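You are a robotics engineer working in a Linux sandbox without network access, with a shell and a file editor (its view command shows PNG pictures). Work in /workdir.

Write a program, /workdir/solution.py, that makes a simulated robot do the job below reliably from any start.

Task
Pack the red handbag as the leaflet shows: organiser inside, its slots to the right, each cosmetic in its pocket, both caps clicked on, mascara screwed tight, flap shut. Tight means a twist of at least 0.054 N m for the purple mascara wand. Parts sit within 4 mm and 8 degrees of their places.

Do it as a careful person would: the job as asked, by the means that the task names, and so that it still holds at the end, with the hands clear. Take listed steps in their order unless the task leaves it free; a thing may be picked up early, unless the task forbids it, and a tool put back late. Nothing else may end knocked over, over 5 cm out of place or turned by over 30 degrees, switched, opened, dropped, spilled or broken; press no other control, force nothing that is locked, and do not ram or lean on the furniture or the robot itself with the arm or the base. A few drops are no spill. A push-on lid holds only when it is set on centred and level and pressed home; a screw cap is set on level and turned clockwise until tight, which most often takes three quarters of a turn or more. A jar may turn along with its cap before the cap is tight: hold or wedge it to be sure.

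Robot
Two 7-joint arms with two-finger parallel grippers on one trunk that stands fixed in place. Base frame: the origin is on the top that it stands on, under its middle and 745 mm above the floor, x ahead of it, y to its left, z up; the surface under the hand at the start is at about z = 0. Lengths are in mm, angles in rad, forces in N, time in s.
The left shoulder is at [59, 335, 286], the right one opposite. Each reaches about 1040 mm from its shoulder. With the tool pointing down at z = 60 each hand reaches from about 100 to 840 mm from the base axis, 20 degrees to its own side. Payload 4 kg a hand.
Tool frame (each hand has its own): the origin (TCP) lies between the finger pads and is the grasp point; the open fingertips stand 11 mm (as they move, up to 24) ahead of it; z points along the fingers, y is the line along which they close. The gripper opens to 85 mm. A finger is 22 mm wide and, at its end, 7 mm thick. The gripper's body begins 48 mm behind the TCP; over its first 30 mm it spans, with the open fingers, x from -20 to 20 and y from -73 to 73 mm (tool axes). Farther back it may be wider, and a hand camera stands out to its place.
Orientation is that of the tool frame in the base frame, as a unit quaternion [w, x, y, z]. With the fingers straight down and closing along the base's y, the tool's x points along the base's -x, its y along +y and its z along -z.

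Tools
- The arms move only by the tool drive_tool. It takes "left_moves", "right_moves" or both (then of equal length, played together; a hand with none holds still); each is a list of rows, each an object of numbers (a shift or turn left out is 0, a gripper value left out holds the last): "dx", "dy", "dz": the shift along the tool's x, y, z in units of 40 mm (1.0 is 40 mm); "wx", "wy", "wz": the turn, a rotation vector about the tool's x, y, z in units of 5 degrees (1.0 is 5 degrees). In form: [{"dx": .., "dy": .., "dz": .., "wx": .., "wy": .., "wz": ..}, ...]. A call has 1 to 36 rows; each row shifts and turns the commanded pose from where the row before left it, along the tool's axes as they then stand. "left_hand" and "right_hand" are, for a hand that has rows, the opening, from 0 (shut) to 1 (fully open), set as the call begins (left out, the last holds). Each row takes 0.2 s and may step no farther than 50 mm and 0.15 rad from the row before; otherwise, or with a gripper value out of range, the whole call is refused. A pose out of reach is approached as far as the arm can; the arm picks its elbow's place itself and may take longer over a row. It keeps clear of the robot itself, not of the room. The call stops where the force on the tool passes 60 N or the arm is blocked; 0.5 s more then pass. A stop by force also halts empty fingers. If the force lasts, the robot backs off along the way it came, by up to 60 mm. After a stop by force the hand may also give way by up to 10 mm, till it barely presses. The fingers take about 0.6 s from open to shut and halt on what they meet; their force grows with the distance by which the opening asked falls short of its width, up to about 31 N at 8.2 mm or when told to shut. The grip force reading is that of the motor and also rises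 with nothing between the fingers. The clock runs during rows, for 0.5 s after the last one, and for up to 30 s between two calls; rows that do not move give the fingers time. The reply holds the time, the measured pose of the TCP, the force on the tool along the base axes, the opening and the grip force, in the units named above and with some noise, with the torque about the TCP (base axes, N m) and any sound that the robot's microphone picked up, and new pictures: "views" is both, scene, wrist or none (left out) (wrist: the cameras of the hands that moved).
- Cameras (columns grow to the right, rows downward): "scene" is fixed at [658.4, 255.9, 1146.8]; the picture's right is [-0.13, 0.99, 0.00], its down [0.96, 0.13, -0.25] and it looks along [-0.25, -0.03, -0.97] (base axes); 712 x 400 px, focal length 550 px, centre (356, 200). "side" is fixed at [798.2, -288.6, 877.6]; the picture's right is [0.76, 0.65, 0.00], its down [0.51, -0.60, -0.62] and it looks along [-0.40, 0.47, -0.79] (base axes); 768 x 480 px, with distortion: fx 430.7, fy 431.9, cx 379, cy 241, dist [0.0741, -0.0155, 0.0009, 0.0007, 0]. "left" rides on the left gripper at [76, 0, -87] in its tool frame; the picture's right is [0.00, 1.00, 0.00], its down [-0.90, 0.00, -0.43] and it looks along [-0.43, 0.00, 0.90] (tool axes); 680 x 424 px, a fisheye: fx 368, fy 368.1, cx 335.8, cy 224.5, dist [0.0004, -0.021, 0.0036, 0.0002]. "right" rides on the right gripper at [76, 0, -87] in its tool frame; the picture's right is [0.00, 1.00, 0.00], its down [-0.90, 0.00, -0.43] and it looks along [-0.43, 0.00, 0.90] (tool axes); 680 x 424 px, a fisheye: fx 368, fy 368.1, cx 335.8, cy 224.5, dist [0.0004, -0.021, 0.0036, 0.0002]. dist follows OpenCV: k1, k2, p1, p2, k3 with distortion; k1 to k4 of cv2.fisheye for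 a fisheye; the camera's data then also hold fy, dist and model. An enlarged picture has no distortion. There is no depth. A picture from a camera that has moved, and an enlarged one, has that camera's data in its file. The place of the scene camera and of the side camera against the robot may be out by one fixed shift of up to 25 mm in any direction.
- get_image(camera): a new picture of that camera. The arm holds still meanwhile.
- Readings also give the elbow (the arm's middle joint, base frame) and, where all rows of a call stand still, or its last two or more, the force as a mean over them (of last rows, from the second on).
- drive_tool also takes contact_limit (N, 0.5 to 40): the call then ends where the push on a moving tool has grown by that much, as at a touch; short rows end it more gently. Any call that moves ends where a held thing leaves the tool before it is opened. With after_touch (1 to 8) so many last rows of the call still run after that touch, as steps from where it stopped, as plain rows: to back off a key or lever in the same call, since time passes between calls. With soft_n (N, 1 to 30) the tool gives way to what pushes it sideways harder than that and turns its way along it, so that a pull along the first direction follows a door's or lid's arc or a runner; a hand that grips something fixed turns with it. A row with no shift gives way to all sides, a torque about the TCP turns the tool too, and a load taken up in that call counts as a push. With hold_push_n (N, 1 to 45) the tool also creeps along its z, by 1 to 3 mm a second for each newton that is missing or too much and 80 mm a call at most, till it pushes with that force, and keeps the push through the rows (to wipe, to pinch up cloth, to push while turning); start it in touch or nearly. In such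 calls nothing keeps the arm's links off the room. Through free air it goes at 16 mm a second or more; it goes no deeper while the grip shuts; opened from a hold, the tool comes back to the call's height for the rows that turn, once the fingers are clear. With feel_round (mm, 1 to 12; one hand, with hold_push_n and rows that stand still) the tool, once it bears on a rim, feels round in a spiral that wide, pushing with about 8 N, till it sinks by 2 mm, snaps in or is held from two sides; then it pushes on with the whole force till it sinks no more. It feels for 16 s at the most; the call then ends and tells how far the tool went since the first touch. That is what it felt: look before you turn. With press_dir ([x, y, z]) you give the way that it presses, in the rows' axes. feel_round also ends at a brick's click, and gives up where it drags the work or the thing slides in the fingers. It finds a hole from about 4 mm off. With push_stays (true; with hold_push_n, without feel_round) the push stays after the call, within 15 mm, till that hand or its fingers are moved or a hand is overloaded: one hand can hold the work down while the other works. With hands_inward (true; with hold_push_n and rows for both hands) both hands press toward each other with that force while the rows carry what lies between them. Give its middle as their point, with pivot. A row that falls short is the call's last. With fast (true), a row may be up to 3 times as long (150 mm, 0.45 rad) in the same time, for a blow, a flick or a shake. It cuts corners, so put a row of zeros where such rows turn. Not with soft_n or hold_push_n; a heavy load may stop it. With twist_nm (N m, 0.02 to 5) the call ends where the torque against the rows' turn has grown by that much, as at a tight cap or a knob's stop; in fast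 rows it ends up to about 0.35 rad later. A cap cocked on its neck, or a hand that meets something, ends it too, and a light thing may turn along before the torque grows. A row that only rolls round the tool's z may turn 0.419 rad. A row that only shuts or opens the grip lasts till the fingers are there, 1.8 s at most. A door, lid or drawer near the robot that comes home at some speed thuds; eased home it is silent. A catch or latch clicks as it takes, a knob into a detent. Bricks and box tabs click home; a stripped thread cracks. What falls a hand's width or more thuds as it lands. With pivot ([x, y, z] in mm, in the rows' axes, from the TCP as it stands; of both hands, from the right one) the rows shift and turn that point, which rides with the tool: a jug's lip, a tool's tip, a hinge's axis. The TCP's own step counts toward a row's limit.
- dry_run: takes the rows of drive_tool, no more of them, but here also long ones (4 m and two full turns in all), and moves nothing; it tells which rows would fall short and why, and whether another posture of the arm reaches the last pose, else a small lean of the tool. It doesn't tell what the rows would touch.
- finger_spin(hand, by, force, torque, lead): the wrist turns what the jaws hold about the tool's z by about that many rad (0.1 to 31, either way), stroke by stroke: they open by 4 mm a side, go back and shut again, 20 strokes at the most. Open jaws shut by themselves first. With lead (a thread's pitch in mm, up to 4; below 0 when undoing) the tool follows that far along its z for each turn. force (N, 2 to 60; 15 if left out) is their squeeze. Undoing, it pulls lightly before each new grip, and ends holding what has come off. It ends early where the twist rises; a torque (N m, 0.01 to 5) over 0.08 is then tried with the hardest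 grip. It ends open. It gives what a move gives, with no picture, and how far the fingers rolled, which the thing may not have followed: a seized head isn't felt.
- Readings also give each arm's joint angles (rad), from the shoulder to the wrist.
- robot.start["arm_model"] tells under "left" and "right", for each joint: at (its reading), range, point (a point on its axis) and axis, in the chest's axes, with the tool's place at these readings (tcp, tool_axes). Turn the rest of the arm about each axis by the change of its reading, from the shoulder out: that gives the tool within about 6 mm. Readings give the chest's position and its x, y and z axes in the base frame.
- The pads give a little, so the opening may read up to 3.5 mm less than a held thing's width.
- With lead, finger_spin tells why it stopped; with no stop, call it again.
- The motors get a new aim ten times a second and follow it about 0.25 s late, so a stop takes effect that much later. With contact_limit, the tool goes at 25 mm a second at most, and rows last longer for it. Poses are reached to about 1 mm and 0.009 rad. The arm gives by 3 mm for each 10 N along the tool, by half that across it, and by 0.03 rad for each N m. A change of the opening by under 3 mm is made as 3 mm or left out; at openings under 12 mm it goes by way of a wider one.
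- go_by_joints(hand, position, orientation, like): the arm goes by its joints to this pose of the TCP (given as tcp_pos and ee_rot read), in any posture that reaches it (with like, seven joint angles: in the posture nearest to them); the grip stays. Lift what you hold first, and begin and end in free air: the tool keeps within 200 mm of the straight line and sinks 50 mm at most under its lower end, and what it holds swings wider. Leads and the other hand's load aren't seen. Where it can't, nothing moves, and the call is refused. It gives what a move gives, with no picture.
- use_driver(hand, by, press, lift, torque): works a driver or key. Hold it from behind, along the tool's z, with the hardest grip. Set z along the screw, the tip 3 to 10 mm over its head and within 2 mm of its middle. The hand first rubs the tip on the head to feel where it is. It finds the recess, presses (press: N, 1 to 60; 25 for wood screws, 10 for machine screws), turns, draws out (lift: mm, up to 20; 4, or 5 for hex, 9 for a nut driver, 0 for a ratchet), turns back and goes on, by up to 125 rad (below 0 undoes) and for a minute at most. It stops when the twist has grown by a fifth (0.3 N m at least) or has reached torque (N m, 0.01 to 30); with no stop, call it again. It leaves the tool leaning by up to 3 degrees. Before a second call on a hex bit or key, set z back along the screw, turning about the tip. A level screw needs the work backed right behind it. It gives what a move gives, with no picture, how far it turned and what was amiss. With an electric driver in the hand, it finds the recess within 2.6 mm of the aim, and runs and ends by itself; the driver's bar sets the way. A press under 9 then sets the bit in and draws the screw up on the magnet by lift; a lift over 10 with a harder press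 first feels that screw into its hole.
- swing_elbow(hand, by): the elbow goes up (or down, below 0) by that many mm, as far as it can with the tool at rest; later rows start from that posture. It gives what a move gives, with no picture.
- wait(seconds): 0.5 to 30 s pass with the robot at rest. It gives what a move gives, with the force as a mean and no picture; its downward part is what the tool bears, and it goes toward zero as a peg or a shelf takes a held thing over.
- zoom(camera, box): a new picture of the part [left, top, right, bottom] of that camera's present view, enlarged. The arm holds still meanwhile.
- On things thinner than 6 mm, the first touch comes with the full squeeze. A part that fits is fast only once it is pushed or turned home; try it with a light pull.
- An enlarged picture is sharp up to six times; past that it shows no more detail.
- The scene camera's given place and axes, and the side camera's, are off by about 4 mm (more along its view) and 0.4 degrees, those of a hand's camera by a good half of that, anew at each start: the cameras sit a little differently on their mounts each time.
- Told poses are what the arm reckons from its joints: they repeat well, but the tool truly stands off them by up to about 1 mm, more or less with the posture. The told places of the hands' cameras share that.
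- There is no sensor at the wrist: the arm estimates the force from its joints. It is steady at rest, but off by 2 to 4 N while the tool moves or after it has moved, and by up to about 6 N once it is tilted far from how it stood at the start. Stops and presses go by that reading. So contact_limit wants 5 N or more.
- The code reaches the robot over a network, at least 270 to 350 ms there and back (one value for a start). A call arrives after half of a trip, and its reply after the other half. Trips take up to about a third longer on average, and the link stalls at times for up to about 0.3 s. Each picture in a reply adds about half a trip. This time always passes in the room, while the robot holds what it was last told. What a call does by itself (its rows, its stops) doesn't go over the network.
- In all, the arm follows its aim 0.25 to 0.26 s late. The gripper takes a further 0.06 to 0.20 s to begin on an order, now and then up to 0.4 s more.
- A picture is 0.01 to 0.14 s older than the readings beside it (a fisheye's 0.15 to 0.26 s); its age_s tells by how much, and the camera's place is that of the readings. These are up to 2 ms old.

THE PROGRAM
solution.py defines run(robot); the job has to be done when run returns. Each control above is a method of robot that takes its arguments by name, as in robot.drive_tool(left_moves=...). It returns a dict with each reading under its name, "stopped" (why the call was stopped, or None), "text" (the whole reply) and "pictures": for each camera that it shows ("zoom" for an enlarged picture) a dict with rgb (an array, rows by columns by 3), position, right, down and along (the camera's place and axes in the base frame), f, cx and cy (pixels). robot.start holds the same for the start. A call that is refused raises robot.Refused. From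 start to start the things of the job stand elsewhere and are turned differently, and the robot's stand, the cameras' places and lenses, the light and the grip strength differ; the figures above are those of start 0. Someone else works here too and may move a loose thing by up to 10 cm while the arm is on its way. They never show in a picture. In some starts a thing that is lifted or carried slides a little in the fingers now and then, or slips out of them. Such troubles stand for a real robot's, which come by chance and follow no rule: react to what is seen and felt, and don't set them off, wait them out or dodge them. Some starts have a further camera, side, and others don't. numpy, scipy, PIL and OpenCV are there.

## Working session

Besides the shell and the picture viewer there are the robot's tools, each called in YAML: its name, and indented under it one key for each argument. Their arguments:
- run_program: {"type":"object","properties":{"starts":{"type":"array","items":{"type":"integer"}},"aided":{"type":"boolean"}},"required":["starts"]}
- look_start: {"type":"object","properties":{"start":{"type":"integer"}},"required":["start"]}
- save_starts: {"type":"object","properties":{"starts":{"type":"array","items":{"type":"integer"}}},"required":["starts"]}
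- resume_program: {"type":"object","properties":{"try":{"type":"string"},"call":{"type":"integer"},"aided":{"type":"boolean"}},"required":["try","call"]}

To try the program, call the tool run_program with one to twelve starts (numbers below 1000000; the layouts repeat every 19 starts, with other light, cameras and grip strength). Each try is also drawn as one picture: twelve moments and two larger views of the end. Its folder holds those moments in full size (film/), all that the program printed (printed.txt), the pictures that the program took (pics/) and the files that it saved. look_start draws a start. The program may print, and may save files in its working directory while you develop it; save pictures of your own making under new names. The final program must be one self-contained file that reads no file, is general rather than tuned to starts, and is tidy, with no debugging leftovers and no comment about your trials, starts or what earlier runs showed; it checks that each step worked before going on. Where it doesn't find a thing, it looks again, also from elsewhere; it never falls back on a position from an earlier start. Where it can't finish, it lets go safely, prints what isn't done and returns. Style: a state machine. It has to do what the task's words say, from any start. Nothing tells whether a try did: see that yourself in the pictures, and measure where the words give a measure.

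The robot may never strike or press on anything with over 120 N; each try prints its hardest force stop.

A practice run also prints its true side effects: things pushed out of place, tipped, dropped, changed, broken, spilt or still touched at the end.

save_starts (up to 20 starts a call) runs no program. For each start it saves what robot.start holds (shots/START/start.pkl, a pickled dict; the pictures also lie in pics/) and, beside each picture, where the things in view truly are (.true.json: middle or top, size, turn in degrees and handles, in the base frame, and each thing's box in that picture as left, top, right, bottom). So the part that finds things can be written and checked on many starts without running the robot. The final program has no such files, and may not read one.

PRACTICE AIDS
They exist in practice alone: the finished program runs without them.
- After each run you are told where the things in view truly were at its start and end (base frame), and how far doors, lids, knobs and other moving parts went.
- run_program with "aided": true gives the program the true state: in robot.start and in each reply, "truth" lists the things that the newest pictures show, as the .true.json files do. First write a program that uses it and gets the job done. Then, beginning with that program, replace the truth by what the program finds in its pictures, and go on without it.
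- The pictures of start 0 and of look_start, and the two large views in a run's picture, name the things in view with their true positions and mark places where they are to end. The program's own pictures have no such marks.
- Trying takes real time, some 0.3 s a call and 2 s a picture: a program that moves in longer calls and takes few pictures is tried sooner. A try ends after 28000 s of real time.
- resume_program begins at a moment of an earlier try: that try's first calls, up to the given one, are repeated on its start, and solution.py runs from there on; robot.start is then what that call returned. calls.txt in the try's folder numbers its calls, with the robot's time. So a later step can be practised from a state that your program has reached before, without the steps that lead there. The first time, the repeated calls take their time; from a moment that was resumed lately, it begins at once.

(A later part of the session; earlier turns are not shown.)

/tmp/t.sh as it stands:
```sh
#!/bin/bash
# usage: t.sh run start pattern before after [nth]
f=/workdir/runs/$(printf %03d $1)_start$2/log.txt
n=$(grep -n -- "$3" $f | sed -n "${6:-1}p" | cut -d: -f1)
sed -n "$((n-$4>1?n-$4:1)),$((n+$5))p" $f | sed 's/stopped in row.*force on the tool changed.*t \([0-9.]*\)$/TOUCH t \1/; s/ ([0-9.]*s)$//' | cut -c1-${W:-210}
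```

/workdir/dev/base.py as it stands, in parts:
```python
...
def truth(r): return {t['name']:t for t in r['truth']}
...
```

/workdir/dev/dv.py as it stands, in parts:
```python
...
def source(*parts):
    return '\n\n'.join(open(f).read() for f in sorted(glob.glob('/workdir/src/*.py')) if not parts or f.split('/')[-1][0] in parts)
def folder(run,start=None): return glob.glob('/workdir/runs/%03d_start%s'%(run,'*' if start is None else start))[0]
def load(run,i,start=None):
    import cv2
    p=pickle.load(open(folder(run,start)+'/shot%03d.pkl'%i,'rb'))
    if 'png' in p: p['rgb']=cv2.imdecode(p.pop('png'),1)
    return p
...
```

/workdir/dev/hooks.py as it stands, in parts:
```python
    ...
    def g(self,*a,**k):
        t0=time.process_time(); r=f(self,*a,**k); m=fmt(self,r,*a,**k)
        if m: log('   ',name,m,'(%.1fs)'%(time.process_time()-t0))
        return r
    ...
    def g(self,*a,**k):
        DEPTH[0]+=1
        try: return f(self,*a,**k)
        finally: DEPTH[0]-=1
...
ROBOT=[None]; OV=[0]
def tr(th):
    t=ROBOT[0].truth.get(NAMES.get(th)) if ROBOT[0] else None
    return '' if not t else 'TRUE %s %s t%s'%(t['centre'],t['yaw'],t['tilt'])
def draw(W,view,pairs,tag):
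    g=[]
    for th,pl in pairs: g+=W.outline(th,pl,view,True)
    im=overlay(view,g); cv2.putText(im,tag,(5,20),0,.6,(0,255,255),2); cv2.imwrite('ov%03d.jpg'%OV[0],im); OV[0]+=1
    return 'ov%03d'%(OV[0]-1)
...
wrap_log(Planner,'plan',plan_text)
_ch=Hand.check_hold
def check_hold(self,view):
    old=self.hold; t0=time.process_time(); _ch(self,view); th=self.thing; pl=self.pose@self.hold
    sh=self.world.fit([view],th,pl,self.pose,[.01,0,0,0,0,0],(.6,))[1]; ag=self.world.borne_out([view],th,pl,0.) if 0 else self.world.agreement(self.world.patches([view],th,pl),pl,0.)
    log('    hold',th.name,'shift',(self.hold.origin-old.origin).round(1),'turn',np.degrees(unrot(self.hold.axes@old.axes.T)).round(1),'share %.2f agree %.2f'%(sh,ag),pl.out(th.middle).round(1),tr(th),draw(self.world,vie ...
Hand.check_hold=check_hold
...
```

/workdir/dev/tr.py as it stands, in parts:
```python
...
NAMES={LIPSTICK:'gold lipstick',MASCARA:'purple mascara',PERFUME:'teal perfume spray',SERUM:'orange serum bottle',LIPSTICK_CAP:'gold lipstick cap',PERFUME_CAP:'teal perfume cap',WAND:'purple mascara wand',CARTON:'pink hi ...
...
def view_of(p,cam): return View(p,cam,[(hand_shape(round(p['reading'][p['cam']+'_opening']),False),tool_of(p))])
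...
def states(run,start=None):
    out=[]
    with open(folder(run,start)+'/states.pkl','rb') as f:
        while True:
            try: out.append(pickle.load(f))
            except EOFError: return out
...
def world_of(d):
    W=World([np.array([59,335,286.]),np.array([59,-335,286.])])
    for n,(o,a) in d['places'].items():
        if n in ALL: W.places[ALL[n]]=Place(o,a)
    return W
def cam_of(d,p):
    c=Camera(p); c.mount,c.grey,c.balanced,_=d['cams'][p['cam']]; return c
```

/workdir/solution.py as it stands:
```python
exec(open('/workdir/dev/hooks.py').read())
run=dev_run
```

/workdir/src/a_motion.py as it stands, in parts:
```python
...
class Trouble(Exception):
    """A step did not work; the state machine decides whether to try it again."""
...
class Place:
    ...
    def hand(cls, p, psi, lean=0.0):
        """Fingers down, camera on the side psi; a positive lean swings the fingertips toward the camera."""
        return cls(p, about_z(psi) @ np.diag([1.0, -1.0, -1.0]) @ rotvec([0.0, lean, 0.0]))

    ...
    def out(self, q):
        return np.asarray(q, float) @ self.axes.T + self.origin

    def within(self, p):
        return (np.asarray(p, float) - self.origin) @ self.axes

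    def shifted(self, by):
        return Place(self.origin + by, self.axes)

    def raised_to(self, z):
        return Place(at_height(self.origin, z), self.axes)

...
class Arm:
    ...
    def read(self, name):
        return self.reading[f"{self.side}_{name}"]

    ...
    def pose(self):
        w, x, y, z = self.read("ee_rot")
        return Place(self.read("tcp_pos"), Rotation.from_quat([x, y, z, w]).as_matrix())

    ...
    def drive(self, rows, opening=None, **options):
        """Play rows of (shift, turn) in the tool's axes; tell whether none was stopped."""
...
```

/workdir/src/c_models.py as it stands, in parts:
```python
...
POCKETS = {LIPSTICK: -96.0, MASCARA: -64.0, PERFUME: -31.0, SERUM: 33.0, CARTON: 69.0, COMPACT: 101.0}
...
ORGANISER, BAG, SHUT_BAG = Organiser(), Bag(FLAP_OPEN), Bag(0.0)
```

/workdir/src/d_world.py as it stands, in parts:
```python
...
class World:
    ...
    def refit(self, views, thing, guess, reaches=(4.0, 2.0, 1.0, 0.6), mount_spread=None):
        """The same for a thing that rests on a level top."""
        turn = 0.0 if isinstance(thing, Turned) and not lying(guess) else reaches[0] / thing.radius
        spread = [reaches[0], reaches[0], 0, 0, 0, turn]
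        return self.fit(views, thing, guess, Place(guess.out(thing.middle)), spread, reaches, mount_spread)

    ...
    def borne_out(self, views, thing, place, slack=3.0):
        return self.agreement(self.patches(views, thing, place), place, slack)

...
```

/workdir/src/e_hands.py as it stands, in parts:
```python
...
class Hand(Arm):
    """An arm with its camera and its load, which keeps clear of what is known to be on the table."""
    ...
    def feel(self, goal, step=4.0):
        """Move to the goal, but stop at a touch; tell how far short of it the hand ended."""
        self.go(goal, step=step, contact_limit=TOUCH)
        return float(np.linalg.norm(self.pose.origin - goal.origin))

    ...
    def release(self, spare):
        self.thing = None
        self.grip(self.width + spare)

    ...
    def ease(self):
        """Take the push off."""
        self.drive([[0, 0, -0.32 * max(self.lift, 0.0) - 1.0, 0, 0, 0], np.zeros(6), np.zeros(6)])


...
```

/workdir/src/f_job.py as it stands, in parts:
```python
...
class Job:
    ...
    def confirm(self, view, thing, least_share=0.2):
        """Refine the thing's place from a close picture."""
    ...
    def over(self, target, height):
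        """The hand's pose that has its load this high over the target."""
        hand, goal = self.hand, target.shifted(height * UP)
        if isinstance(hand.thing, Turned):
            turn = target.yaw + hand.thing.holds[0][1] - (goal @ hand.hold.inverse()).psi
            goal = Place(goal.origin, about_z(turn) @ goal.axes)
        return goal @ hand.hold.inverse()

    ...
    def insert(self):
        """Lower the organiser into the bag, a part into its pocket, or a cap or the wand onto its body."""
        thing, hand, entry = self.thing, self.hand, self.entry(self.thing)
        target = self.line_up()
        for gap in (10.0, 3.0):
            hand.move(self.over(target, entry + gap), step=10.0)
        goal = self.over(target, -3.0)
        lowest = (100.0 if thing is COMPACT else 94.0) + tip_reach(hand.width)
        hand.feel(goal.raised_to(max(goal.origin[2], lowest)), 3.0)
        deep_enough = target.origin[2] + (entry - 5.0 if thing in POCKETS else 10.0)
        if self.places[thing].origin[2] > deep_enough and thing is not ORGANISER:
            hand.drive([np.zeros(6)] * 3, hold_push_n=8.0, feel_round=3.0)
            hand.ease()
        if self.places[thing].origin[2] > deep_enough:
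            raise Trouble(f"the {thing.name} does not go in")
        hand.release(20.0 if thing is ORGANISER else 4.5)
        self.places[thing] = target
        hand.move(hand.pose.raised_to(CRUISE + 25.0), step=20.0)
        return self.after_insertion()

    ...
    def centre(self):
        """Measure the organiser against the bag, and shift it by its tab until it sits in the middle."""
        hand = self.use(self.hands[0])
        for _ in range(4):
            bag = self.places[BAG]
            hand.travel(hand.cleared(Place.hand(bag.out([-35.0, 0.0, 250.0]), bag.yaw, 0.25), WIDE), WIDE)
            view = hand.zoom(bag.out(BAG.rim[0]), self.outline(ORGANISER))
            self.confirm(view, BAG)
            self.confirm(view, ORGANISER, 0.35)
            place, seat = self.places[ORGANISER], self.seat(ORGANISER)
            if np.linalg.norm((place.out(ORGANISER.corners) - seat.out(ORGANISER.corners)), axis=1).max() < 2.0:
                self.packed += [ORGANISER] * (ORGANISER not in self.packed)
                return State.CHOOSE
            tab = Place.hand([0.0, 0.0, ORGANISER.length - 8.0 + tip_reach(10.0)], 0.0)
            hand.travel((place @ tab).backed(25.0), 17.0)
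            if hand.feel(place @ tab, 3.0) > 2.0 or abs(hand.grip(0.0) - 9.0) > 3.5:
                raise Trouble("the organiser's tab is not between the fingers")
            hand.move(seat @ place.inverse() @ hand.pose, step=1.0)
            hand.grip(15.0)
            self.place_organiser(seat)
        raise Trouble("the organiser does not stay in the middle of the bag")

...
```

```bash
cd /workdir && cat > /tmp/sub.py <<'EOF'
A,B,C,D,E,F=['/workdir/src/'+n for n in ('a_motion.py','b_view.py','c_models.py','d_world.py','e_hands.py','f_job.py')]
def sub(f,a,b,n=1):
    s=open(f).read(); assert s.count(a)>=1,(f,a); assert n==0 or s.count(a)==n,(f,a,s.count(a)); open(f,'w').write(s.replace(a,b))
def block(f,a,b,new):
    s=open(f).read(); i=s.index(a); j=s.index(b,i+1); open(f,'w').write(s[:i]+new+s[j:])
EOF
python3 - <<'EOF'
exec(open('/tmp/sub.py').read())
block(F,"        hand.feel(goal.raised_to(max(goal.origin[2], lowest)), 3.0)","        hand.release(20.0 if",'''        goal = goal.raised_to(max(goal.origin[2], lowest))
        deep_enough = max(goal.origin[2] + 3.0, self.over(target, entry - 10.0 if thing in POCKETS else 10.0).origin[2])
        hand.feel(goal, 3.0)
        if hand.pose.origin[2] > deep_enough and thing is not ORGANISER:
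            hand.drive([np.zeros(6)] * 3, hold_push_n=8.0, feel_round=3.0)
            hand.ease()
        if hand.pose.origin[2] > deep_enough:
            raise Trouble(f"the {thing.name} does not go in")
''')
sub(F,"self.confirm(view, ORGANISER, 0.35)","self.confirm(view, ORGANISER, 0.3)")
H='dev/hooks.py'
sub(H,"pl.out(th.middle).round(1),tr(th),draw(self.world,view,[(th,pl)],'hold')","terr(self,th,old),draw(self.world,view,[(th,pl)],'hold')")
sub(H,"_ch=Hand.check_hold","""def terr(h,th,old):
    t=ROBOT[0].truth.get(NAMES.get(th))
    if not t: return ''
    e=h.pose.within(t['centre'])-old.out(th.middle)
    return '%s true-old(tool) %s tilt %s'%('SLID' if np.linalg.norm(e)>3.2 or 2<t['tilt']<45 else '',e.round(1),t['tilt'])
_ch=Hand.check_hold""")
EOF
sed -i "s/J.places.update(P); del/J.places.update(P); J.places[LEAFLET]=P[BOARD]; [setattr(h,'front',P[BAG].axes[:,0]) for h in J.hands]; del/" /tmp/p1.py
(python3 /tmp/p1.py 0 1 2 3 4 5 6 7 8 9 > /tmp/o1.txt 2>&1 & python3 /tmp/p1.py 10 11 12 13 14 15 16 17 18 > /tmp/o2.txt 2>&1; wait); cat /tmp/o1.txt /tmp/o2.txt | cut -c1-190
cat > /tmp/h3.py <<'EOF'
__name__='x'
exec(open('/tmp/h1.py').read())
for start in (0,4,9):
    L=open(folder(30,start)+'/log.txt').read().split('\n'); S=states(30,start); out=[]
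    for i,l in enumerate(L):
        m=re.match(r' #(\d+) shot (\d+)',l)
        if m: call,shot=map(int,m.groups())
        if l.startswith('    refit organiser') and call>20:
            d=[x for x in S if x['call']<call][-1]
            if d['state'] not in('check','centre'): continue
            W=world_of(d); p=load(30,shot,start); v=view_of(p,cam_of(d,p)); g=W.places[ORGANISER]
            pl,sh=W.refit([v],ORGANISER,g.shifted(np.array([2,-2,0.])),(6.,3.,1.5,.7))
            out.append('%s %.2f/%.2f %.1f'%(d['state'][:2],sh,W.borne_out([v],ORGANISER,pl),np.linalg.norm(pl.origin-g.origin))+(' B%.2f'%W.refit([v],BAG,W.places[BAG],(6.,3.,1.5,.7))[1] if d['state']=='centre' else ''))
    print(start,' | '.join(out[:14]))
EOF
python3 /tmp/h3.py
```

```text
0 0 lipstick cap [ 463.  -108.     9.5] LY -6 -> left cost 5.17 direct False psi -96 axis [ 0.  0. -1.] open 56 w 42 out 1 landing lipstick cap [285.   -8.   31.5] LY 34 7.5s
0 1 lipstick cap [285.   -8.   31.5] LY 34 -> left cost 2.00 direct False psi -146 axis [-0.59 -0.4  -0.71] open 33 w 19 out 1 landing lipstick cap [265.  -8.  43.] -120.0 1.7s
0 0 lipstick cap [ 463.  -108.     9.5] LY 174 -> left cost 5.17 direct False psi -96 axis [ 0.  0. -1.] open 56 w 42 out 1 landing lipstick cap [285.   -8.   31.5] LY -146 7.2s
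0 1 lipstick cap [285.   -8.   31.5] LY -146 -> left cost 2.00 direct False psi -146 axis [ 0.59  0.4  -0.71] open 33 w 19 out 1 landing lipstick cap [285.  12.  43.] -40.0 0.6s
2 0 lipstick cap [481.  -76.    9.5] LY -2 -> left cost 5.48 direct False psi -92 axis [ 0.  0. -1.] open 56 w 42 out 1 landing lipstick cap [301.2  12.8  31.5] LY 39 3.7s
2 1 lipstick cap [301.2  12.8  31.5] LY 39 -> left cost 2.00 direct False psi 39 axis [-0.55 -0.44 -0.71] open 33 w 19 out 1 landing lipstick cap [281.2  12.5  43. ] -39.0 0.7s
2 0 lipstick cap [481.  -76.    9.5] LY 178 -> left cost 5.48 direct False psi -92 axis [ 0.  0. -1.] open 56 w 42 out 1 landing lipstick cap [301.2  12.8  31.5] LY -141 5.7s
2 1 lipstick cap [301.2  12.8  31.5] LY -141 -> left cost 2.00 direct False psi -141 axis [ 0.55  0.44 -0.71] open 33 w 19 out 1 landing lipstick cap [300.9  32.8  43. ] -39.0 0.7s
4 0 lipstick [546.   50.    9.5] LY -3 -> left cost 2.30 direct False psi -3 axis [-0.47  0.02 -0.88] open 33 w 19 out 1 landing lipstick [264.   69.6  57.5] 138.0 5.6s
4 0 lipstick [546.   50.    9.5] LY 177 -> left cost 4.80 direct False psi -3 axis [ 0.47 -0.02 -0.88] open 33 w 19 out 1 landing lipstick [263.3  49.6  31.5] LY 175 11.0s
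4 1 lipstick [263.3  49.6  31.5] LY 175 -> left cost 2.45 direct False psi 175 axis [ 0.47 -0.04 -0.88] open 33 w 19 out 1 landing lipstick [263.3  49.6  57.5] 138.0 2.2s
4 0 lipstick cap [530.  -73.    9.5] LY 107 -> left cost 2.00 direct False psi -73 axis [ 0.21 -0.68 -0.71] open 33 w 19 out 1 landing lipstick cap [262.6  29.6  43. ] -142.0 0.7s
4 0 lipstick cap [530.  -73.    9.5] LY -73 -> left cost 2.52 direct False psi -73 axis [-0.08  0.25 -0.97] open 33 w 19 out 1 landing lipstick cap [448.  183.2  43. ] -42.0 4.7s
5 0 perfume [138.  142.   11.5] LY 168 -> right cost 3.30 direct False psi 168 axis [ 0.46 -0.1  -0.88] open 37 w 23 out 1 landing perfume [283.2  -5.5  62. ] -159.0 0.5s
5 0 perfume [138.  142.   11.5] LY -12 -> left cost 2.87 direct False psi -12 axis [-0.22  0.22 -0.95] open 37 w 23 out 1 landing perfume [432.8 597.2  62. ] 21.0 1.6s
7 0 lipstick cap [ 467.  -111.     9.5] LY -5 -> left cost 3.28 direct False psi -5 axis [-0.24  0.19 -0.95] open 27 w 19 out 1 landing lipstick cap [435.4 598.4  43. ] 18.0 5.7s
7 0 lipstick cap [ 467.  -111.     9.5] LY 175 -> left cost 3.41 direct False psi 175 axis [ 0.29  0.31 -0.91] open 33 w 19 out 1 landing lipstick cap [435.4 598.4  43. ] 38.0 8.5s
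9 0 lipstick cap [454.  -90.    9.5] LY 2 -> left cost 5.24 direct False psi -88 axis [ 0.  0. -1.] open 56 w 42 out 1 landing lipstick cap [237.8   6.3  31.5] LY 21 5.7s
9 1 lipstick cap [237.8   6.3  31.5] LY 21 -> left cost 2.06 direct False psi -159 axis [-0.66 -0.25 -0.71] open 33 w 19 out 1 landing lipstick cap [217.8   6.6  43. ] -161.0 0.9s
9 0 lipstick cap [454.  -90.    9.5] LY -178 -> left cost 5.24 direct False psi -88 axis [ 0.  0. -1.] open 56 w 42 out 1 landing lipstick cap [237.8   6.3  31.5] LY -159 8.1s
9 1 lipstick cap [237.8   6.3  31.5] LY -159 -> left cost 2.52 direct False psi -159 axis [ 0.24  0.09 -0.97] open 33 w 19 out 1 landing lipstick cap [388.2 603.7  43. ] -121.0 2.4s
10 0 perfume [300. 313.  40.] 100.0 -> left cost 2.61 direct False psi -91 axis [-0.01 -0.5  -0.87] open 37 w 23 out 1 landing perfume [216.2 102.9  62. ] -106.0 1.0s
12 0 lipstick cap [528.  -66.    9.5] LY -90 -> left cost 5.03 direct False psi 0 axis [ 0.  0. -1.] open 56 w 42 out 1 landing lipstick cap [290.  -10.   31.5] LY -150 5.9s
12 1 lipstick cap [290.  -10.   31.5] LY -150 -> left cost 2.00 direct False psi -150 axis [ 0.61  0.35 -0.71] open 33 w 19 out 1 landing lipstick cap [290.  10.  43.] -40.0 0.7s
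12 0 lipstick cap [528.  -66.    9.5] LY 90 -> left cost 5.03 direct False psi 0 axis [ 0.  0. -1.] open 56 w 42 out 1 landing lipstick cap [290.  -10.   31.5] LY 30 5.1s
12 1 lipstick cap [290.  -10.   31.5] LY 30 -> left cost 2.00 direct False psi -150 axis [-0.61 -0.35 -0.71] open 33 w 19 out 1 landing lipstick cap [270. -10.  43.] -120.0 0.8s
13 0 lipstick cap [525.  -61.    9.5] LY -88 -> left cost 5.28 direct False psi 2 axis [ 0.  0. -1.] open 56 w 42 out 1 landing lipstick cap [290.  -10.   31.5] LY -148 6.7s
13 1 lipstick cap [290.  -10.   31.5] LY -148 -> left cost 2.00 direct False psi -148 axis [ 0.6   0.37 -0.71] open 33 w 19 out 1 landing lipstick cap [290.  10.  43.] -40.0 0.7s
13 0 lipstick cap [525.  -61.    9.5] LY 92 -> left cost 5.28 direct False psi 2 axis [ 0.  0. -1.] open 56 w 42 out 1 landing lipstick cap [290.  -10.   31.5] LY 32 5.3s
13 1 lipstick cap [290.  -10.   31.5] LY 32 -> left cost 2.00 direct False psi -148 axis [-0.6  -0.37 -0.71] open 33 w 19 out 1 landing lipstick cap [270. -10.  43.] -120.0 0.9s
15 0 perfume [105.   89.   11.5] LY -16 -> left cost 2.01 direct False psi 164 axis [-0.68  0.19 -0.71] open 37 w 23 out 1 landing perfume [232.7  84.   62. ] -158.0 0.5s
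15 0 perfume [105.   89.   11.5] LY 164 -> right cost 3.30 direct False psi 164 axis [ 0.45 -0.13 -0.88] open 37 w 23 out 1 landing perfume [232.7  84.   62. ] -158.0 8.1s
16 0 lipstick cap [ 420.  -101.     9.5] LY -1 -> left cost 5.39 direct False psi -91 axis [ 0.  0. -1.] open 56 w 42 out 1 landing lipstick cap [279.8  -7.7  31.5] LY 38 4.0s
16 1 lipstick cap [279.8  -7.7  31.5] LY 38 -> left cost 2.00 direct False psi 38 axis [-0.56 -0.44 -0.71] open 33 w 19 out 1 landing lipstick cap [259.8  -7.4  43. ] -41.0 0.9s
16 0 lipstick cap [ 420.  -101.     9.5] LY 179 -> left cost 5.39 direct False psi -91 axis [ 0.  0. -1.] open 56 w 42 out 1 landing lipstick cap [279.8  -7.7  31.5] LY -142 6.0s
16 1 lipstick cap [279.8  -7.7  31.5] LY -142 -> left cost 2.00 direct False psi -142 axis [ 0.56  0.44 -0.71] open 33 w 19 out 1 landing lipstick cap [280.1  12.3  43. ] -41.0 0.7s
18 0 perfume [145.  258.   11.5] LY 2 -> right cost 6.76 direct False psi -178 axis [-0.01  0.17 -0.98] open 37 w 23 out 1 landing perfume [270.   70.   33.5] LY -38 2.2s
18 1 perfume [270.   70.   33.5] LY -38 -> left cost 2.30 direct False psi -38 axis [-0.37  0.29 -0.88] open 37 w 23 out 1 landing perfume [270.  70.  62.] 140.0 1.4s
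18 0 perfume [145.  258.   11.5] LY -178 -> right cost 4.14 direct False psi -178 axis [ 0.25  0.18 -0.95] open 31 w 23 out 1 landing perfume [270. -10.  62.] -140.0 0.6s
18 0 lipstick cap [528.  -51.    9.5] LY 90 -> left cost 5.03 direct False psi 0 axis [ 0.  0. -1.] open 56 w 42 out 1 landing lipstick cap [290.  -10.   31.5] LY 30 6.1s
18 1 lipstick cap [290.  -10.   31.5] LY 30 -> left cost 2.00 direct False psi -150 axis [-0.61 -0.35 -0.71] open 33 w 19 out 1 landing lipstick cap [270. -10.  43.] -120.0 1.1s
18 0 lipstick cap [528.  -51.    9.5] LY -90 -> left cost 5.03 direct False psi -0 axis [ 0.  0. -1.] open 56 w 42 out 1 landing lipstick cap [290.  -10.   31.5] LY -150 7.0s
18 1 lipstick cap [290.  -10.   31.5] LY -150 -> left cost 2.00 direct False psi -150 axis [ 0.61  0.35 -0.71] open 33 w 19 out 1 landing lipstick cap [290.  10.  43.] -40.0 0.8s
0 ce 0.96/0.84 0.9 B0.74 | ch 0.88/0.79 0.5 | ch 0.88/0.88 0.7 | ch 0.95/0.90 0.3 | ch 0.94/0.74 0.1 | ch 1.00/0.84 0.3 | ch 0.86/0.72 1.4 | ce 0.88/0.77 0.7 B0.74 | ce 0.79/0.76 3.2 B0.73 | ch 0.69/0.76 0.8 | ch 0.74/0.69 0.2 | ch 0.73/0.65 1.4 | ce 0.91/0.72 0.7 B0.74 | ce 0.70/0.69 1.3 B0.74
4 ce 0.95/0.86 1.3 B0.72 | ch 0.95/0.81 0.5 | ch 0.82/0.92 0.5 | ch 1.00/0.86 0.9 | ch 0.92/0.77 0.3 | ch 1.00/0.73 0.2 | ch 0.73/0.73 2.3 | ce 0.92/0.80 1.0 B0.72 | ce 0.82/0.75 4.0 B0.72 | ch 0.71/0.80 1.1 | ch 0.76/0.71 0.5 | ch 0.90/0.75 0.5 | ce 0.70/0.69 3.3 B0.74 | ce 0.89/0.67 1.1 B0.74
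9 ce 0.97/0.84 1.7 B0.73 | ce 0.96/0.86 2.2 B0.72 | ce 0.97/0.86 3.2 B0.72 | ce 0.96/0.85 1.2 B0.74 | ch 0.83/0.85 0.7 | ch 0.90/0.90 0.8 | ch 0.85/0.83 0.6 | ch 0.84/0.78 0.2 | ch 0.93/0.88 0.5 | ch 0.88/0.67 2.1 | ce 0.90/0.83 0.4 B0.72 | ce 0.93/0.77 2.2 B0.72 | ch 0.70/0.81 0.9 | ch 0.73/0.69 0.7
```

run_program:
  starts: [10,5,1]
  aided: true

```text
start 10: the program ran to its end; ended at 156 s after 81 calls; force stops 0; side effects: bag perfume is still touched; picture: runs/031_start10/film.png
truly, at the start (base frame, mm): red handbag middle [437.0, 191.0, 80.0], turned 44.0 degrees; beige organiser middle [178.0, 87.0, 72.0], turned 44.0 degrees; gold lipstick middle [210.0, -49.0, 46.0], turned 44.0 degrees; purple mascara middle [260.0, -1.0, 41.0], turned 44.0 degrees; teal perfume spray middle [300.0, 313.0, 40.0], turned -170.0 degrees; orange serum bottle middle [622.0, 287.0, 69.0], turned 44.0 degrees; pink highlighter carton middle [560.0, 380.0, 46.0], turned 44.0 degrees; black blusher compact middle [617.0, 435.0, 40.0], turned 44.0 degrees; gold lipstick cap middle [265.0, -107.0, 31.0], turned 44.0 degrees; purple mascara wand middle [316.0, -58.0, 70.0], turned 44.0 degrees; teal perfume cap middle [366.0, -10.0, 35.0], turned 44.0 degrees; red handbag flap middle [360.0, 270.0, 163.0], turned to 172.0 degrees (shut 0.0, open 172.0); handbag leaflet middle [289.0, 597.0, 133.0], turned 50.0 degrees; steel wand stand middle [316.0, -58.0, 49.0], turned 44.0 degrees; white work board middle [430.0, 198.0, 11.0], turned 44.0 degrees
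truly, at the end (base frame, mm): red handbag middle [437.0, 191.0, 80.0], turned 44.0 degrees; beige organiser middle [439.0, 191.0, 78.0], turned 44.0 degrees; gold lipstick middle [210.0, -49.0, 46.0], turned 44.0 degrees; purple mascara middle [260.0, -1.0, 41.0], turned 44.0 degrees; teal perfume spray middle [270.0, 150.0, 384.0], turned -55.0 degrees; orange serum bottle middle [622.0, 287.0, 69.0], turned 44.0 degrees; pink highlighter carton middle [560.0, 380.0, 46.0], turned 44.0 degrees; black blusher compact middle [617.0, 435.0, 40.0], turned 44.0 degrees; gold lipstick cap middle [265.0, -107.0, 31.0], turned 44.0 degrees; purple mascara wand middle [316.0, -58.0, 70.0], turned 44.0 degrees; teal perfume cap middle [366.0, -10.0, 35.0], turned 44.0 degrees; red handbag flap middle [360.0, 270.0, 163.0], turned to 172.0 degrees (shut 0.0, open 172.0); steel wand stand middle [316.0, -58.0, 49.0], turned 44.0 degrees; white work board middle [430.0, 198.0, 11.0], turned 44.0 degrees
truly, parts that move: red handbag flap turns from 0 (shut) to 172 (open) degrees: 172 at the start, 172 to 172 on the way, 172 at the end
set_down: go_by_joints was refused: it found no way there; nothing moved
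set_down: go_by_joints was refused: it found no way there; nothing moved
set_down: go_by_joints was refused: it found no way there; nothing moved
set_down: go_by_joints was refused: it found no way there; nothing moved
set_down: go_by_joints was refused: it found no way there; nothing moved
set_down: go_by_joints was refused: it found no way there; nothing moved
set_down: go_by_joints was refused: it found no way there; nothing moved
set_down: go_by_joints was refused: it found no way there; nothing moved
leave: the left hand was held up on its way
Not done: perfume, mascara, lipstick, perfume cap, lipstick cap, mascara wand, blusher compact, highlighter carton, serum, flap.

start 5: the program ran to its end; ended at 748 s after 355 calls; force stops 0; side effects: none; picture: runs/031_start5/film.png
truly, at the start (base frame, mm): red handbag middle [368.0, 296.0, 80.0], turned 91.0 degrees; beige organiser middle [270.0, 36.0, 72.0], turned 91.0 degrees; gold lipstick middle [192.0, 40.0, 36.0], turned -35.0 degrees; purple mascara middle [390.0, 37.0, 41.0], turned 91.0 degrees; teal perfume spray middle [138.0, 142.0, 11.0], turned 78.0 degrees; orange serum bottle middle [423.0, 498.0, 69.0], turned 91.0 degrees; pink highlighter carton middle [312.0, 515.0, 46.0], turned 91.0 degrees; black blusher compact middle [310.0, 595.0, 40.0], turned 91.0 degrees; gold lipstick cap middle [472.0, -31.0, 31.0], turned 91.0 degrees; purple mascara wand middle [470.0, 39.0, 70.0], turned 91.0 degrees; teal perfume cap middle [468.0, 109.0, 35.0], turned 91.0 degrees; steel wand stand middle [470.0, 39.0, 49.0], turned 91.0 degrees; red handbag flap middle [258.0, 293.0, 163.0], turned to 172.0 degrees (shut 0.0, open 172.0); white work board middle [358.0, 296.0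, 11.0], turned 91.0 degrees
truly, at the end (base frame, mm): red handbag middle [369.0, 296.0, 80.0], turned 91.0 degrees; beige organiser middle [371.0, 298.0, 78.0], turned 91.0 degrees; gold lipstick middle [373.0, 202.0, 71.0], turned 13.0 degrees; purple mascara middle [372.0, 234.0, 66.0], turned -10.0 degrees; teal perfume spray middle [372.0, 267.0, 75.0], turned 171.0 degrees; orange serum bottle middle [371.0, 331.0, 82.0], turned 91.0 degrees; pink highlighter carton middle [371.0, 368.0, 71.0], turned 91.0 degrees; black blusher compact middle [369.0, 400.0, 65.0], turned 90.0 degrees; gold lipstick cap middle [373.0, 202.0, 90.0], turned 121.0 degrees; purple mascara wand middle [372.0, 234.0, 91.0], turned -50.0 degrees; teal perfume cap middle [372.0, 267.0, 109.0], turned 91.0 degrees; red handbag flap middle [390.0, 297.0, 126.0], turned to -0.0 degrees (shut 0.0, open 172.0)
truly, parts that move: red handbag flap turns from 0 (shut) to 172 (open) degrees: 172 at the start, -0 to 172 on the way, -0 at the end
grasp: the perfume slipped out of the fingers
grasp: the perfume slipped out of the fingers
The handbag is packed and shut.

start 1: the program ran to its end; ended at 571 s after 295 calls; force stops 0; side effects: none; picture: runs/031_start1/film.png
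truly, at the start (base frame, mm): red handbag middle [374.0, 303.0, 80.0], turned 89.0 degrees; beige organiser middle [263.0, 48.0, 72.0], turned 89.0 degrees; gold lipstick middle [381.0, -27.0, 46.0], turned 89.0 degrees; purple mascara middle [383.0, 43.0, 41.0], turned 89.0 degrees; teal perfume spray middle [385.0, 113.0, 50.0], turned 89.0 degrees; orange serum bottle middle [439.0, 502.0, 69.0], turned 89.0 degrees; pink highlighter carton middle [329.0, 524.0, 46.0], turned 89.0 degrees; black blusher compact middle [331.0, 604.0, 40.0], turned 89.0 degrees; gold lipstick cap middle [461.0, -29.0, 31.0], turned 89.0 degrees; purple mascara wand middle [463.0, 41.0, 70.0], turned 89.0 degrees; teal perfume cap middle [464.0, 111.0, 35.0], turned 89.0 degrees; handbag leaflet middle [3.0, 657.0, 133.0], turned 100.0 degrees; steel wand stand middle [463.0, 41.0, 49.0], turned 89.0 degrees; red handbag flap middle [264.0, 306.0, 163.0], turned to 172.0 degrees (shut 0.0, open 172.0)
truly, at the end (base frame, mm): red handbag middle [375.0, 303.0, 80.0], turned 88.0 degrees; beige organiser middle [376.0, 304.0, 78.0], turned 88.0 degrees; gold lipstick middle [373.0, 207.0, 71.0], turned 122.0 degrees; purple mascara middle [373.0, 240.0, 66.0], turned 90.0 degrees; teal perfume spray middle [376.0, 273.0, 75.0], turned 87.0 degrees; orange serum bottle middle [377.0, 337.0, 82.0], turned 88.0 degrees; pink highlighter carton middle [379.0, 373.0, 71.0], turned 88.0 degrees; black blusher compact middle [379.0, 404.0, 65.0], turned 88.0 degrees; gold lipstick cap middle [373.0, 207.0, 90.0], turned 102.0 degrees; purple mascara wand middle [373.0, 240.0, 91.0], turned 76.0 degrees; teal perfume cap middle [376.0, 273.0, 108.0], turned 90.0 degrees; red handbag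 flap middle [396.0, 303.0, 126.0], turned to -0.0 degrees (shut 0.0, open 172.0)
truly, parts that move: red handbag flap turns from 0 (shut) to 172 (open) degrees: 172 at the start, -0 to 172 on the way, -0 at the end
The handbag is packed and shut.
```

```bash
cd /workdir && W=250 /tmp/t.sh 31 10 TROUBLE 22 8; echo; W=250 /tmp/t.sh 31 5 TROUBLE 14 3; grep -h "swing\|go_by" runs/031_start{5,1}/log.txt | cut -c1-150 | head -20; grep -h SLID runs/031*/log.txt | cut -c1-200
```

```text
 #44 drive l 3  [248.5, 443.6, 261.0] F [0.6, -0.2, -0.8] op 85.0 E [1, 301, 701]   t 98.4
 #45 drive l 22 {'left_hand': 1.0} [277.4, 220.3, 260.3] F [-0.3, -0.6, 0.4] op 85.0 E [22, 342, 705]   t 103.7
 #46 drive l 3  [277.1, 220.0, 192.8] F [1.6, 0.6, 2.3] op 85.0 E [66, 335, 707]   t 105.3
 #47 shot 12 left 
    search perfume -> perfume [299.8 313.1  40. ] 0.0 0.85 TRUE [300.0, 313.0, 40.0] -170.0 t0
    refit perfume [299.8 313.2  40. ] 0.0 share 0.59 moved [-0.   0.1  0. ] TRUE [300.0, 313.0, 40.0] -170.0 t0 ov009
== GRASP perfume call 47 t 105.3
    plan perfume left cost 2.60 direct False tcp [300. 325.  64.] psi -91 axis [-0.01 -0.5  -0.87] open 37 out 1 landing perfume [216.2 104.   62. ] 154.1
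 #48 drive l 3  [278.1, 220.2, 261.4] F [0.8, -0.6, -0.2] op 85.0 E [19, 342, 704]   t 109.4
 #49 drive l 11 {'left_hand': 0.44} [300.4, 359.6, 265.4] F [0.6, -1.5, 0.7] op 36.7 E [96, 351, 705]   t 112.5
 #50 drive l 5  [299.8, 359.3, 124.3] F [-0.2, -1.3, 1.4] op 36.7 E [201, 416, 673]   t 114.4
 #51 shot 13 left 
    refit perfume [300.1 313.6  40. ] 0.0 share 0.64 moved [0.3 0.4 0. ] TRUE [300.0, 313.0, 40.0] -170.0 t0 ov010
    borne_out perfume 0.49
 #52 drive l 3  [301.0, 340.6, 90.6] F [1.1, 0.1, 1.8] op 36.7 E [229, 432, 657]   t 116.5
 #53 drive l 9 {'contact_limit': 6.0} [300.0, 325.8, 64.6] F [0.3, 0.4, 1.4] op 36.7 E [241, 467, 641]   t 119.3
 #54 drive l 1 {'left_hand': 0.0} [300.1, 325.8, 64.8] F [0.3, 0.3, 1.5] op 22.2 E [240, 466, 641]   t 120.8
 #55 drive l 9  [300.5, 324.6, 214.7] F [-0.5, -1.1, -0.1] op 22.2 E [108, 366, 702]   t 123.5
== SET_DOWN perfume call 55 t 123.5
 #56 drive l 4  [300.8, 325.0, 314.6] F [-0.6, -0.8, -1.0] op 22.2 E [54, 333, 707]   t 125.3
 #57 drive l 20  [257.4, 144.4, 314.8] F [0.6, 1.9, -0.8] op 22.2 E [26, -87, 333]  left hand out of reach, approached as far as the arm can: row 15 (row 15: the arm would meet the robot's body; short by 11.0 mm and 0.105 rad) t 130.5
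 #58 drive l 3  [257.1, 144.3, 359.8] F [0.4, 1.3, -0.5] op 22.2 E [18, -79, 375]   t 132.1
!! TROUBLE go_by_joints was refused: it found no way there; nothing moved
== RECOVER perfume call 58 t 132.1
== SET_DOWN perfume call 58 t 132.1
 #59 swing l 0 {'by': 300.0} [257.1, 144.3, 359.5] F [0.4, 1.3, -0.4] op 22.2 E [18, -79, 375]  left hand out of reach, approached as far as the arm can: row 1 t 133.8
 #60 drive l 2  [257.1, 144.3, 359.5] F [0.6, 1.3, -0.4] op 22.2 E [18, -79, 375]   t 135.2
!! TROUBLE go_by_joints was refused: it found no way there; nothing moved
== RECOVER perfume call 60 t 135.2
== SET_DOWN perfume call 60 t 135.2
 #61 swing l 0 {'by': 300.0} [257.1, 144.3, 359.5] F [0.4, 1.2, -0.4] op 22.2 E [18, -79, 375]  left hand out of reach, approached as far as the arm can: row 1 t 136.8

    refit perfume [138.2 142.5  11.5] LY 168 share 0.54 moved [0.1 0.3 0. ] TRUE [138.0, 142.0, 11.0] 78.0 t90 ov009
== GRASP perfume call 46 t 108.4
    plan perfume right cost 3.30 direct False tcp [144. 141.  29.] psi 168 axis [ 0.46 -0.1  -0.88] open 37 out 1 landing perfume [285.8  -4.3  62. ] -158.6
 #47 drive l 2  [303.1, 93.6, 165.6] F [1.3, -0.1, -0.8] op 85.1 E [211, 139, 629]   t 111.5
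 #48 drive l 15  [418.7, 560.6, 399.8] F [0.1, -0.1, -1.9] op 85.1 E [127, 448, 684]   t 115.7
 #49 drive r 27 {'right_hand': 0.44} [110.0, 147.7, 189.6] F [-0.8, 0.7, -2.3] op 37.6 E [58, -78, 623]   t 122.0
 #50 drive r 4  [111.8, 147.8, 90.4] F [-1.7, 1.1, -3.0] op 37.6 E [55, -32, 582]   t 123.7
 #51 shot 14 right 
    refit perfume [137.  140.7  11.5] LY 168 share 0.57 moved [-1.3 -2.   0. ] TRUE [138.0, 142.0, 11.0] 78.0 t90 ov010
    borne_out perfume 0.91
 #52 drive r 3  [129.3, 141.9, 55.0] F [-2.0, 1.2, -4.8] op 37.6 E [56, -19, 569]   t 125.7
 #53 drive r 9 {'contact_limit': 6.0} [142.9, 140.0, 29.5] F [-1.7, 0.7, -0.7] op 37.6 E [58, -7, 555]   t 128.4
 #54 drive r 1 {'right_hand': 0.0} [142.8, 140.1, 29.7] F [-1.7, 0.7, -0.5] op 22.3 E [58, -7, 555]   t 129.8
 #55 drive r 9  [142.6, 139.1, 131.9] F [-1.5, 0.9, -4.1] op 0.0 E [70, -60, 609] stopped in row 6 (right hand): the held thing left the tool; the commanded pose is now the measured one heard: thud | stopped in row 6 (right hand): the held thing left
!! TROUBLE the perfume slipped out of the fingers
== RECOVER perfume call 55 t 131.7
 #56 drive r 5  [124.1, 142.9, 176.5] F [-2.3, 1.2, -3.9] op 0.0 E [64, -76, 622]   t 133.5
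== FIND perfume call 56 t 133.5
 #12 swing l 0 {'by': 300.0} [128.9, 184.3, 334.6] F [0.2, 0.6, -0.4] op 85.1 E [-26, 491, 665]  left hand out of reach, approached as far as the arm 
 #95 swing l 0 {'by': 300.0} [286.0, -5.0, 160.8] F [0.9, 1.5, -0.5] op 37.3 E [190, 218, 670]  left hand out of reach, approached as far as the arm c
 #133 swing l 0 {'by': 300.0} [119.1, -116.3, 168.9] F [1.2, -0.1, 0.4] op 85.1 E [188, 95, 611]  left hand out of reach, approached as far as the arm
 #8 swing l 0 {'by': 300.0} [377.5, 17.7, 334.4] F [0.2, -0.8, -2.0] op 85.1 E [45, 213, 690]  left hand out of reach, approached as far as the arm ca
 #36 swing l 0 {'by': 300.0} [383.9, 113.8, 161.4] F [-1.2, -1.2, -0.2] op 37.6 E [208, 275, 676]  left hand out of reach, approached as far as the ar
 #226 swing l 0 {'by': 300.0} [329.0, 599.8, 161.2] F [-1.0, 2.0, 0.0] op 58.5 E [127, 474, 676]  left hand out of reach, approached as far as the arm
 #286 go_by l 0  [220.4, 237.8, 360.3] F [-2.6, 0.0, -1.1] op 85.1 E [-53, 392, 686]   t 544.7
    hold perfume shift [-0.6  1.  -0. ] turn [-0.4 -0.1 -0. ] share 0.55 agree 0.73 SLID true-old(tool) [ 0.2  0.6 -3.4] tilt 1 ov019 (0.3s)
```

```bash
cd /workdir && W=230 /tmp/t.sh 31 5 TROUBLE 14 42 2 | grep -v "shot\|borne"; W=200 /tmp/t.sh 31 5 SLID 12 14
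```

```text
    search perfume -> perfume [149.4  68.   11.5] LY 163 0.79 TRUE [151.0, 70.0, 12.0] 73.0 t90
    refit perfume [149.5  68.   11.5] LY 163 share 0.60 moved [0.2 0.  0. ] TRUE [151.0, 70.0, 12.0] 73.0 t90 ov011
== GRASP perfume call 64 t 145.2
    plan perfume right cost 3.80 direct False tcp [155.  66.  29.] psi 163 axis [ 0.45 -0.14 -0.88] open 37 out 3 landing perfume [285.8  -4.3  62. ] -158.6
 #65 drive r 2  [321.8, 28.6, 166.5] F [0.6, -0.8, -1.9] op 84.8 E [343, -170, 553]   t 155.7
 #66 drive r 13 {'right_hand': 0.44} [123.0, 75.4, 164.8] F [0.1, 1.4, -2.2] op 37.3 E [36, -114, 646]   t 159.2
 #67 drive r 3  [123.9, 75.2, 89.6] F [-0.8, 0.7, -2.6] op 37.3 E [30, -67, 613]   t 160.6
    refit perfume [150.6  67.9  11.5] LY 163 share 0.68 moved [ 1.  -0.3  0. ] TRUE [151.0, 70.0, 12.0] 73.0 t90 ov012
 #69 drive r 3  [142.8, 70.4, 55.8] F [-2.6, -0.4, -3.4] op 37.3 E [30, -49, 598]   t 162.6
 #70 drive r 9 {'contact_limit': 6.0} [156.1, 66.3, 29.0] F [-1.4, -0.2, -1.3] op 37.3 E [30, -33, 582]   t 165.3
 #71 drive r 1 {'right_hand': 0.0} [155.9, 66.1, 29.1] F [-0.8, 0.1, -0.9] op 22.9 E [28, -33, 582]   t 166.8
 #72 drive r 15  [156.5, 115.8, 151.0] F [-0.9, 1.9, -2.2] op 0.0 E [50, -82, 626] stopped in row 13 (right hand): the held thing left the tool; the commanded pose is now the measured one heard: thud | stopped in row 13 (right han
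!! TROUBLE the perfume slipped out of the fingers
== RECOVER perfume call 72 t 170.1
 #73 drive r 5  [138.7, 121.3, 186.1] F [-1.6, 1.3, -4.2] op 0.0 E [46, -94, 634]   t 171.9
== FIND perfume call 73 t 171.9
 #74 drive r 8 {'right_hand': 1.0} [232.1, 88.1, 335.1] F [1.4, -1.5, -3.1] op 85.1 E [165, -220, 678]   t 174.4
    search perfume -> perfume [171.8  67.6  11.5] LY -13 0.86 TRUE [155.0, 73.0, 12.0] -103.0 t90
 #76 drive r 7 {'right_hand': 1.0} [86.4, 102.0, 163.2] F [-1.2, -0.2, -1.7] op 85.1 E [104, -147, 662]   t 177.8
    search perfume -> perfume [154.4  71.1  11.5] LY 167 0.83 TRUE [155.0, 73.0, 12.0] -103.0 t90
    refit perfume [154.4  71.1  11.5] LY 167 share 0.65 moved [ 0. -0.  0.] TRUE [155.0, 73.0, 12.0] -103.0 t90 ov013
== GRASP perfume call 77 t 177.8
    plan perfume right cost 3.80 direct False tcp [160.  70.  29.] psi 167 axis [ 0.46 -0.1  -0.88] open 37 out 3 landing perfume [285.8  -4.3  62. ] -158.6
 #78 drive r 6 {'right_hand': 0.44} [128.0, 77.1, 164.2] F [-1.8, 0.3, -3.7] op 36.7 E [28, -120, 649]   t 188.3
 #79 drive r 3  [128.0, 76.4, 90.6] F [-0.4, 1.0, -2.6] op 36.7 E [14, -75, 617]   t 189.7
    refit perfume [154.5  71.7  11.5] LY 167 share 0.65 moved [0.1 0.6 0. ] TRUE [155.0, 73.0, 12.0] -103.0 t90 ov014
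 #81 drive r 4  [147.5, 73.9, 55.7] F [-1.6, 2.6, -1.3] op 36.7 E [18, -53, 600]   t 192.0
 #82 drive r 9 {'contact_limit': 6.0} [159.2, 70.2, 29.4] F [-0.5, 0.5, -2.6] op 36.7 E [19, -36, 584]   t 194.6
 #83 drive r 1 {'right_hand': 0.0} [159.1, 70.3, 29.6] F [-0.5, 0.3, -2.2] op 22.9 E [19, -36, 584]   t 196.1
 #84 drive r 15  [160.9, 120.6, 183.6] F [0.3, 0.2, -2.2] op 22.9 E [46, -102, 639]   t 199.9
== SET_DOWN perfume call 84 t 199.9
 #85 drive r 19  [291.4, -21.8, 185.0] F [-0.1, -0.1, -0.9] op 22.9 E [309, -351, 624]   t 204.6
 #86 drive r 4  [292.3, -21.2, 91.6] F [-1.3, 0.8, -3.9] op 22.9 E [394, -357, 540]   t 206.3
    hold perfume shift [ 0.2 -0.3 -0. ] turn [0.1 0.1 0.2] share 0.71 agree 0.80  true-old(tool) [ 0.2 -0.3 -0.9] tilt 1 ov015
 #88 drive r 3  [291.6, -21.3, 69.2] F [-0.1, 0.2, -2.5] op 22.9 E [413, -379, 510]   t 208.5
 #89 drive r 10 {'contact_limit': 6.0} [292.7, -21.7, 57.2] F [-0.8, 1.7, -0.7] op 22.9 E [422, -404, 488] TOUCH t 211.3
 #90 drive r 1 {'right_hand': 0.41} [292.7, -21.7, 57.1] F [-0.7, 2.3, -1.7] op 35.3 E [422, -404, 488]   t 212.6
 #91 drive r 5  [311.3, -71.2, 85.3] F [0.1, 1.5, -3.7] op 35.3 E [389, -464, 512]   t 214.4
== GRASP perfume call 91 t 214.4
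    plan perfume left cost 0.00 direct True tcp [286.  -4.  90.] psi -89 axis [ 0.  0. -1.] open 37 out 1 landing None
 #92 drive r 3  [311.8, -71.1, 170.0] F [-0.8, 0.6, -2.7] op 35.3 E [324, -448, 592]   t 216.0
 #93 drive r 24  [300.9, -419.9, 379.6] F [0.3, 1.8, -2.6] op 35.3 E [25, -270, 701]   t 221.7
 #94 drive l 17 {'left_hand': 0.44} [286.0, -5.4, 161.0] F [1.2, 0.2, -0.7] op 37.3 E [302, 269, 625]   t 226.0
 #95 swing l 0 {'by': 300.0} [286.0, -5.0, 160.8] F [0.9, 1.5, -0.5] op 37.3 E [190, 218, 670]  left hand out of reach, approached as far as the arm can: row 1 t 228.5
    refit perfume [286.8  -5.1  62. ] -158.6 share 0.80 moved [ 0.9 -0.7  0. ] TRUE [286.0, -5.0, 62.0] 167.0 t0 ov016
 #97 drive l 4  [287.0, -5.1, 119.3] F [0.1, 0.3, 0.4] op 37.3 E [208, 197, 657]   t 230.7
 #98 drive l 9 {'contact_limit': 6.0} [287.1, -4.8, 90.0] F [-0.6, 0.1, 0.4] op 37.3 E [220, 180, 645]   t 233.4
 #99 drive l 1 {'left_hand': 0.0} [287.1, -4.9, 90.2] F [-0.6, 0.1, 0.7] op 22.9 E [220, 180, 645]   t 234.8
 #97 drive l 4  [287.0, -5.1, 119.3] F [0.1, 0.3, 0.4] op 37.3 E [208, 197, 657]   t 230.7
 #98 drive l 9 {'contact_limit': 6.0} [287.1, -4.8, 90.0] F [-0.6, 0.1, 0.4] op 37.3 E [220, 180, 645]   t 233.4
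 #99 drive l 1 {'left_hand': 0.0} [287.1, -4.9, 90.2] F [-0.6, 0.1, 0.7] op 22.9 E [220, 180, 645]   t 234.8
 #100 drive l 8  [287.3, -5.5, 217.6] F [1.1, 1.0, -0.8] op 22.9 E [170, 240, 682]   t 237.3
== INSERT perfume call 100 t 237.3
 #101 drive l 9  [369.9, 267.5, 218.0] F [-0.6, 0.8, -0.8] op 22.9 E [118, 333, 703]   t 239.9
 #102 shot 24 left 
    hold perfume shift [-0.2 -0.8  2.5] turn [ 0.  -0.1  0. ] share 0.55 agree 0.68  true-old(tool) [ 1.5 -0.4 -0.2] tilt 1 ov017
    refit organiser [368.9 297.9  78. ] 1.2 share 0.95 moved [ 0.5 -0.3  0. ] TRUE [369.0, 297.0, 78.0] 91.0 t0 ov018
    borne_out organiser 0.84
 #103 drive l 5  [369.1, 265.3, 153.3] F [1.1, 0.9, 0.0] op 22.9 E [164, 329, 693]   t 242.7
 #104 shot 25 left 
    hold perfume shift [-0.6  1.  -0. ] turn [-0.4 -0.1 -0. ] share 0.55 agree 0.73 SLID true-old(tool) [ 0.2  0.6 -3.4] tilt 1 ov019
    refit organiser [369.  298.2  78. ] 1.1 share 0.64 moved [0.1 0.3 0. ] TRUE [369.0, 297.0, 78.0] 91.0 t0 ov020
 #105 drive l 2  [370.4, 267.0, 143.6] F [1.1, 0.6, -0.1] op 22.9 E [172, 329, 692]   t 244.7
 #106 drive l 2  [369.3, 266.8, 136.6] F [0.5, 0.6, -0.8] op 22.9 E [177, 329, 690]   t 246.0
 #107 drive l 8 {'contact_limit': 6.0} [369.1, 266.9, 117.6] F [1.4, 0.9, -0.6] op 22.9 E [195, 322, 684]   t 248.4
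 #108 drive l 1 {'left_hand': 0.32} [369.2, 266.9, 117.8] F [1.4, 0.8, -0.3] op 27.5 E [195, 322, 684]   t 249.7
 #109 drive l 4  [369.3, 267.2, 175.4] F [0.9, 0.2, 0.0] op 27.5 E [144, 329, 698]   t 251.3
== CHECK perfume call 109 t 251.3
 #110 drive l 2 {'left_hand': 1.0} [369.7, 266.8, 214.7] F [0.5, 1.0, -0.8] op 84.8 E [119, 331, 702]   t 253.1
 #111 shot 26 left 
    refit organiser [369.  298.2  78. ] 1.2 share 0.72 moved [-0.   0.1  0. ] TRUE [369.0, 297.0, 78.0] 91.0 t0 ov021
    borne_out organiser 0.79
    borne_out perfume 0.60
== CHOOSE perfume call 111 t 253.1
== GRASP mascara call 111 t 253.1
```

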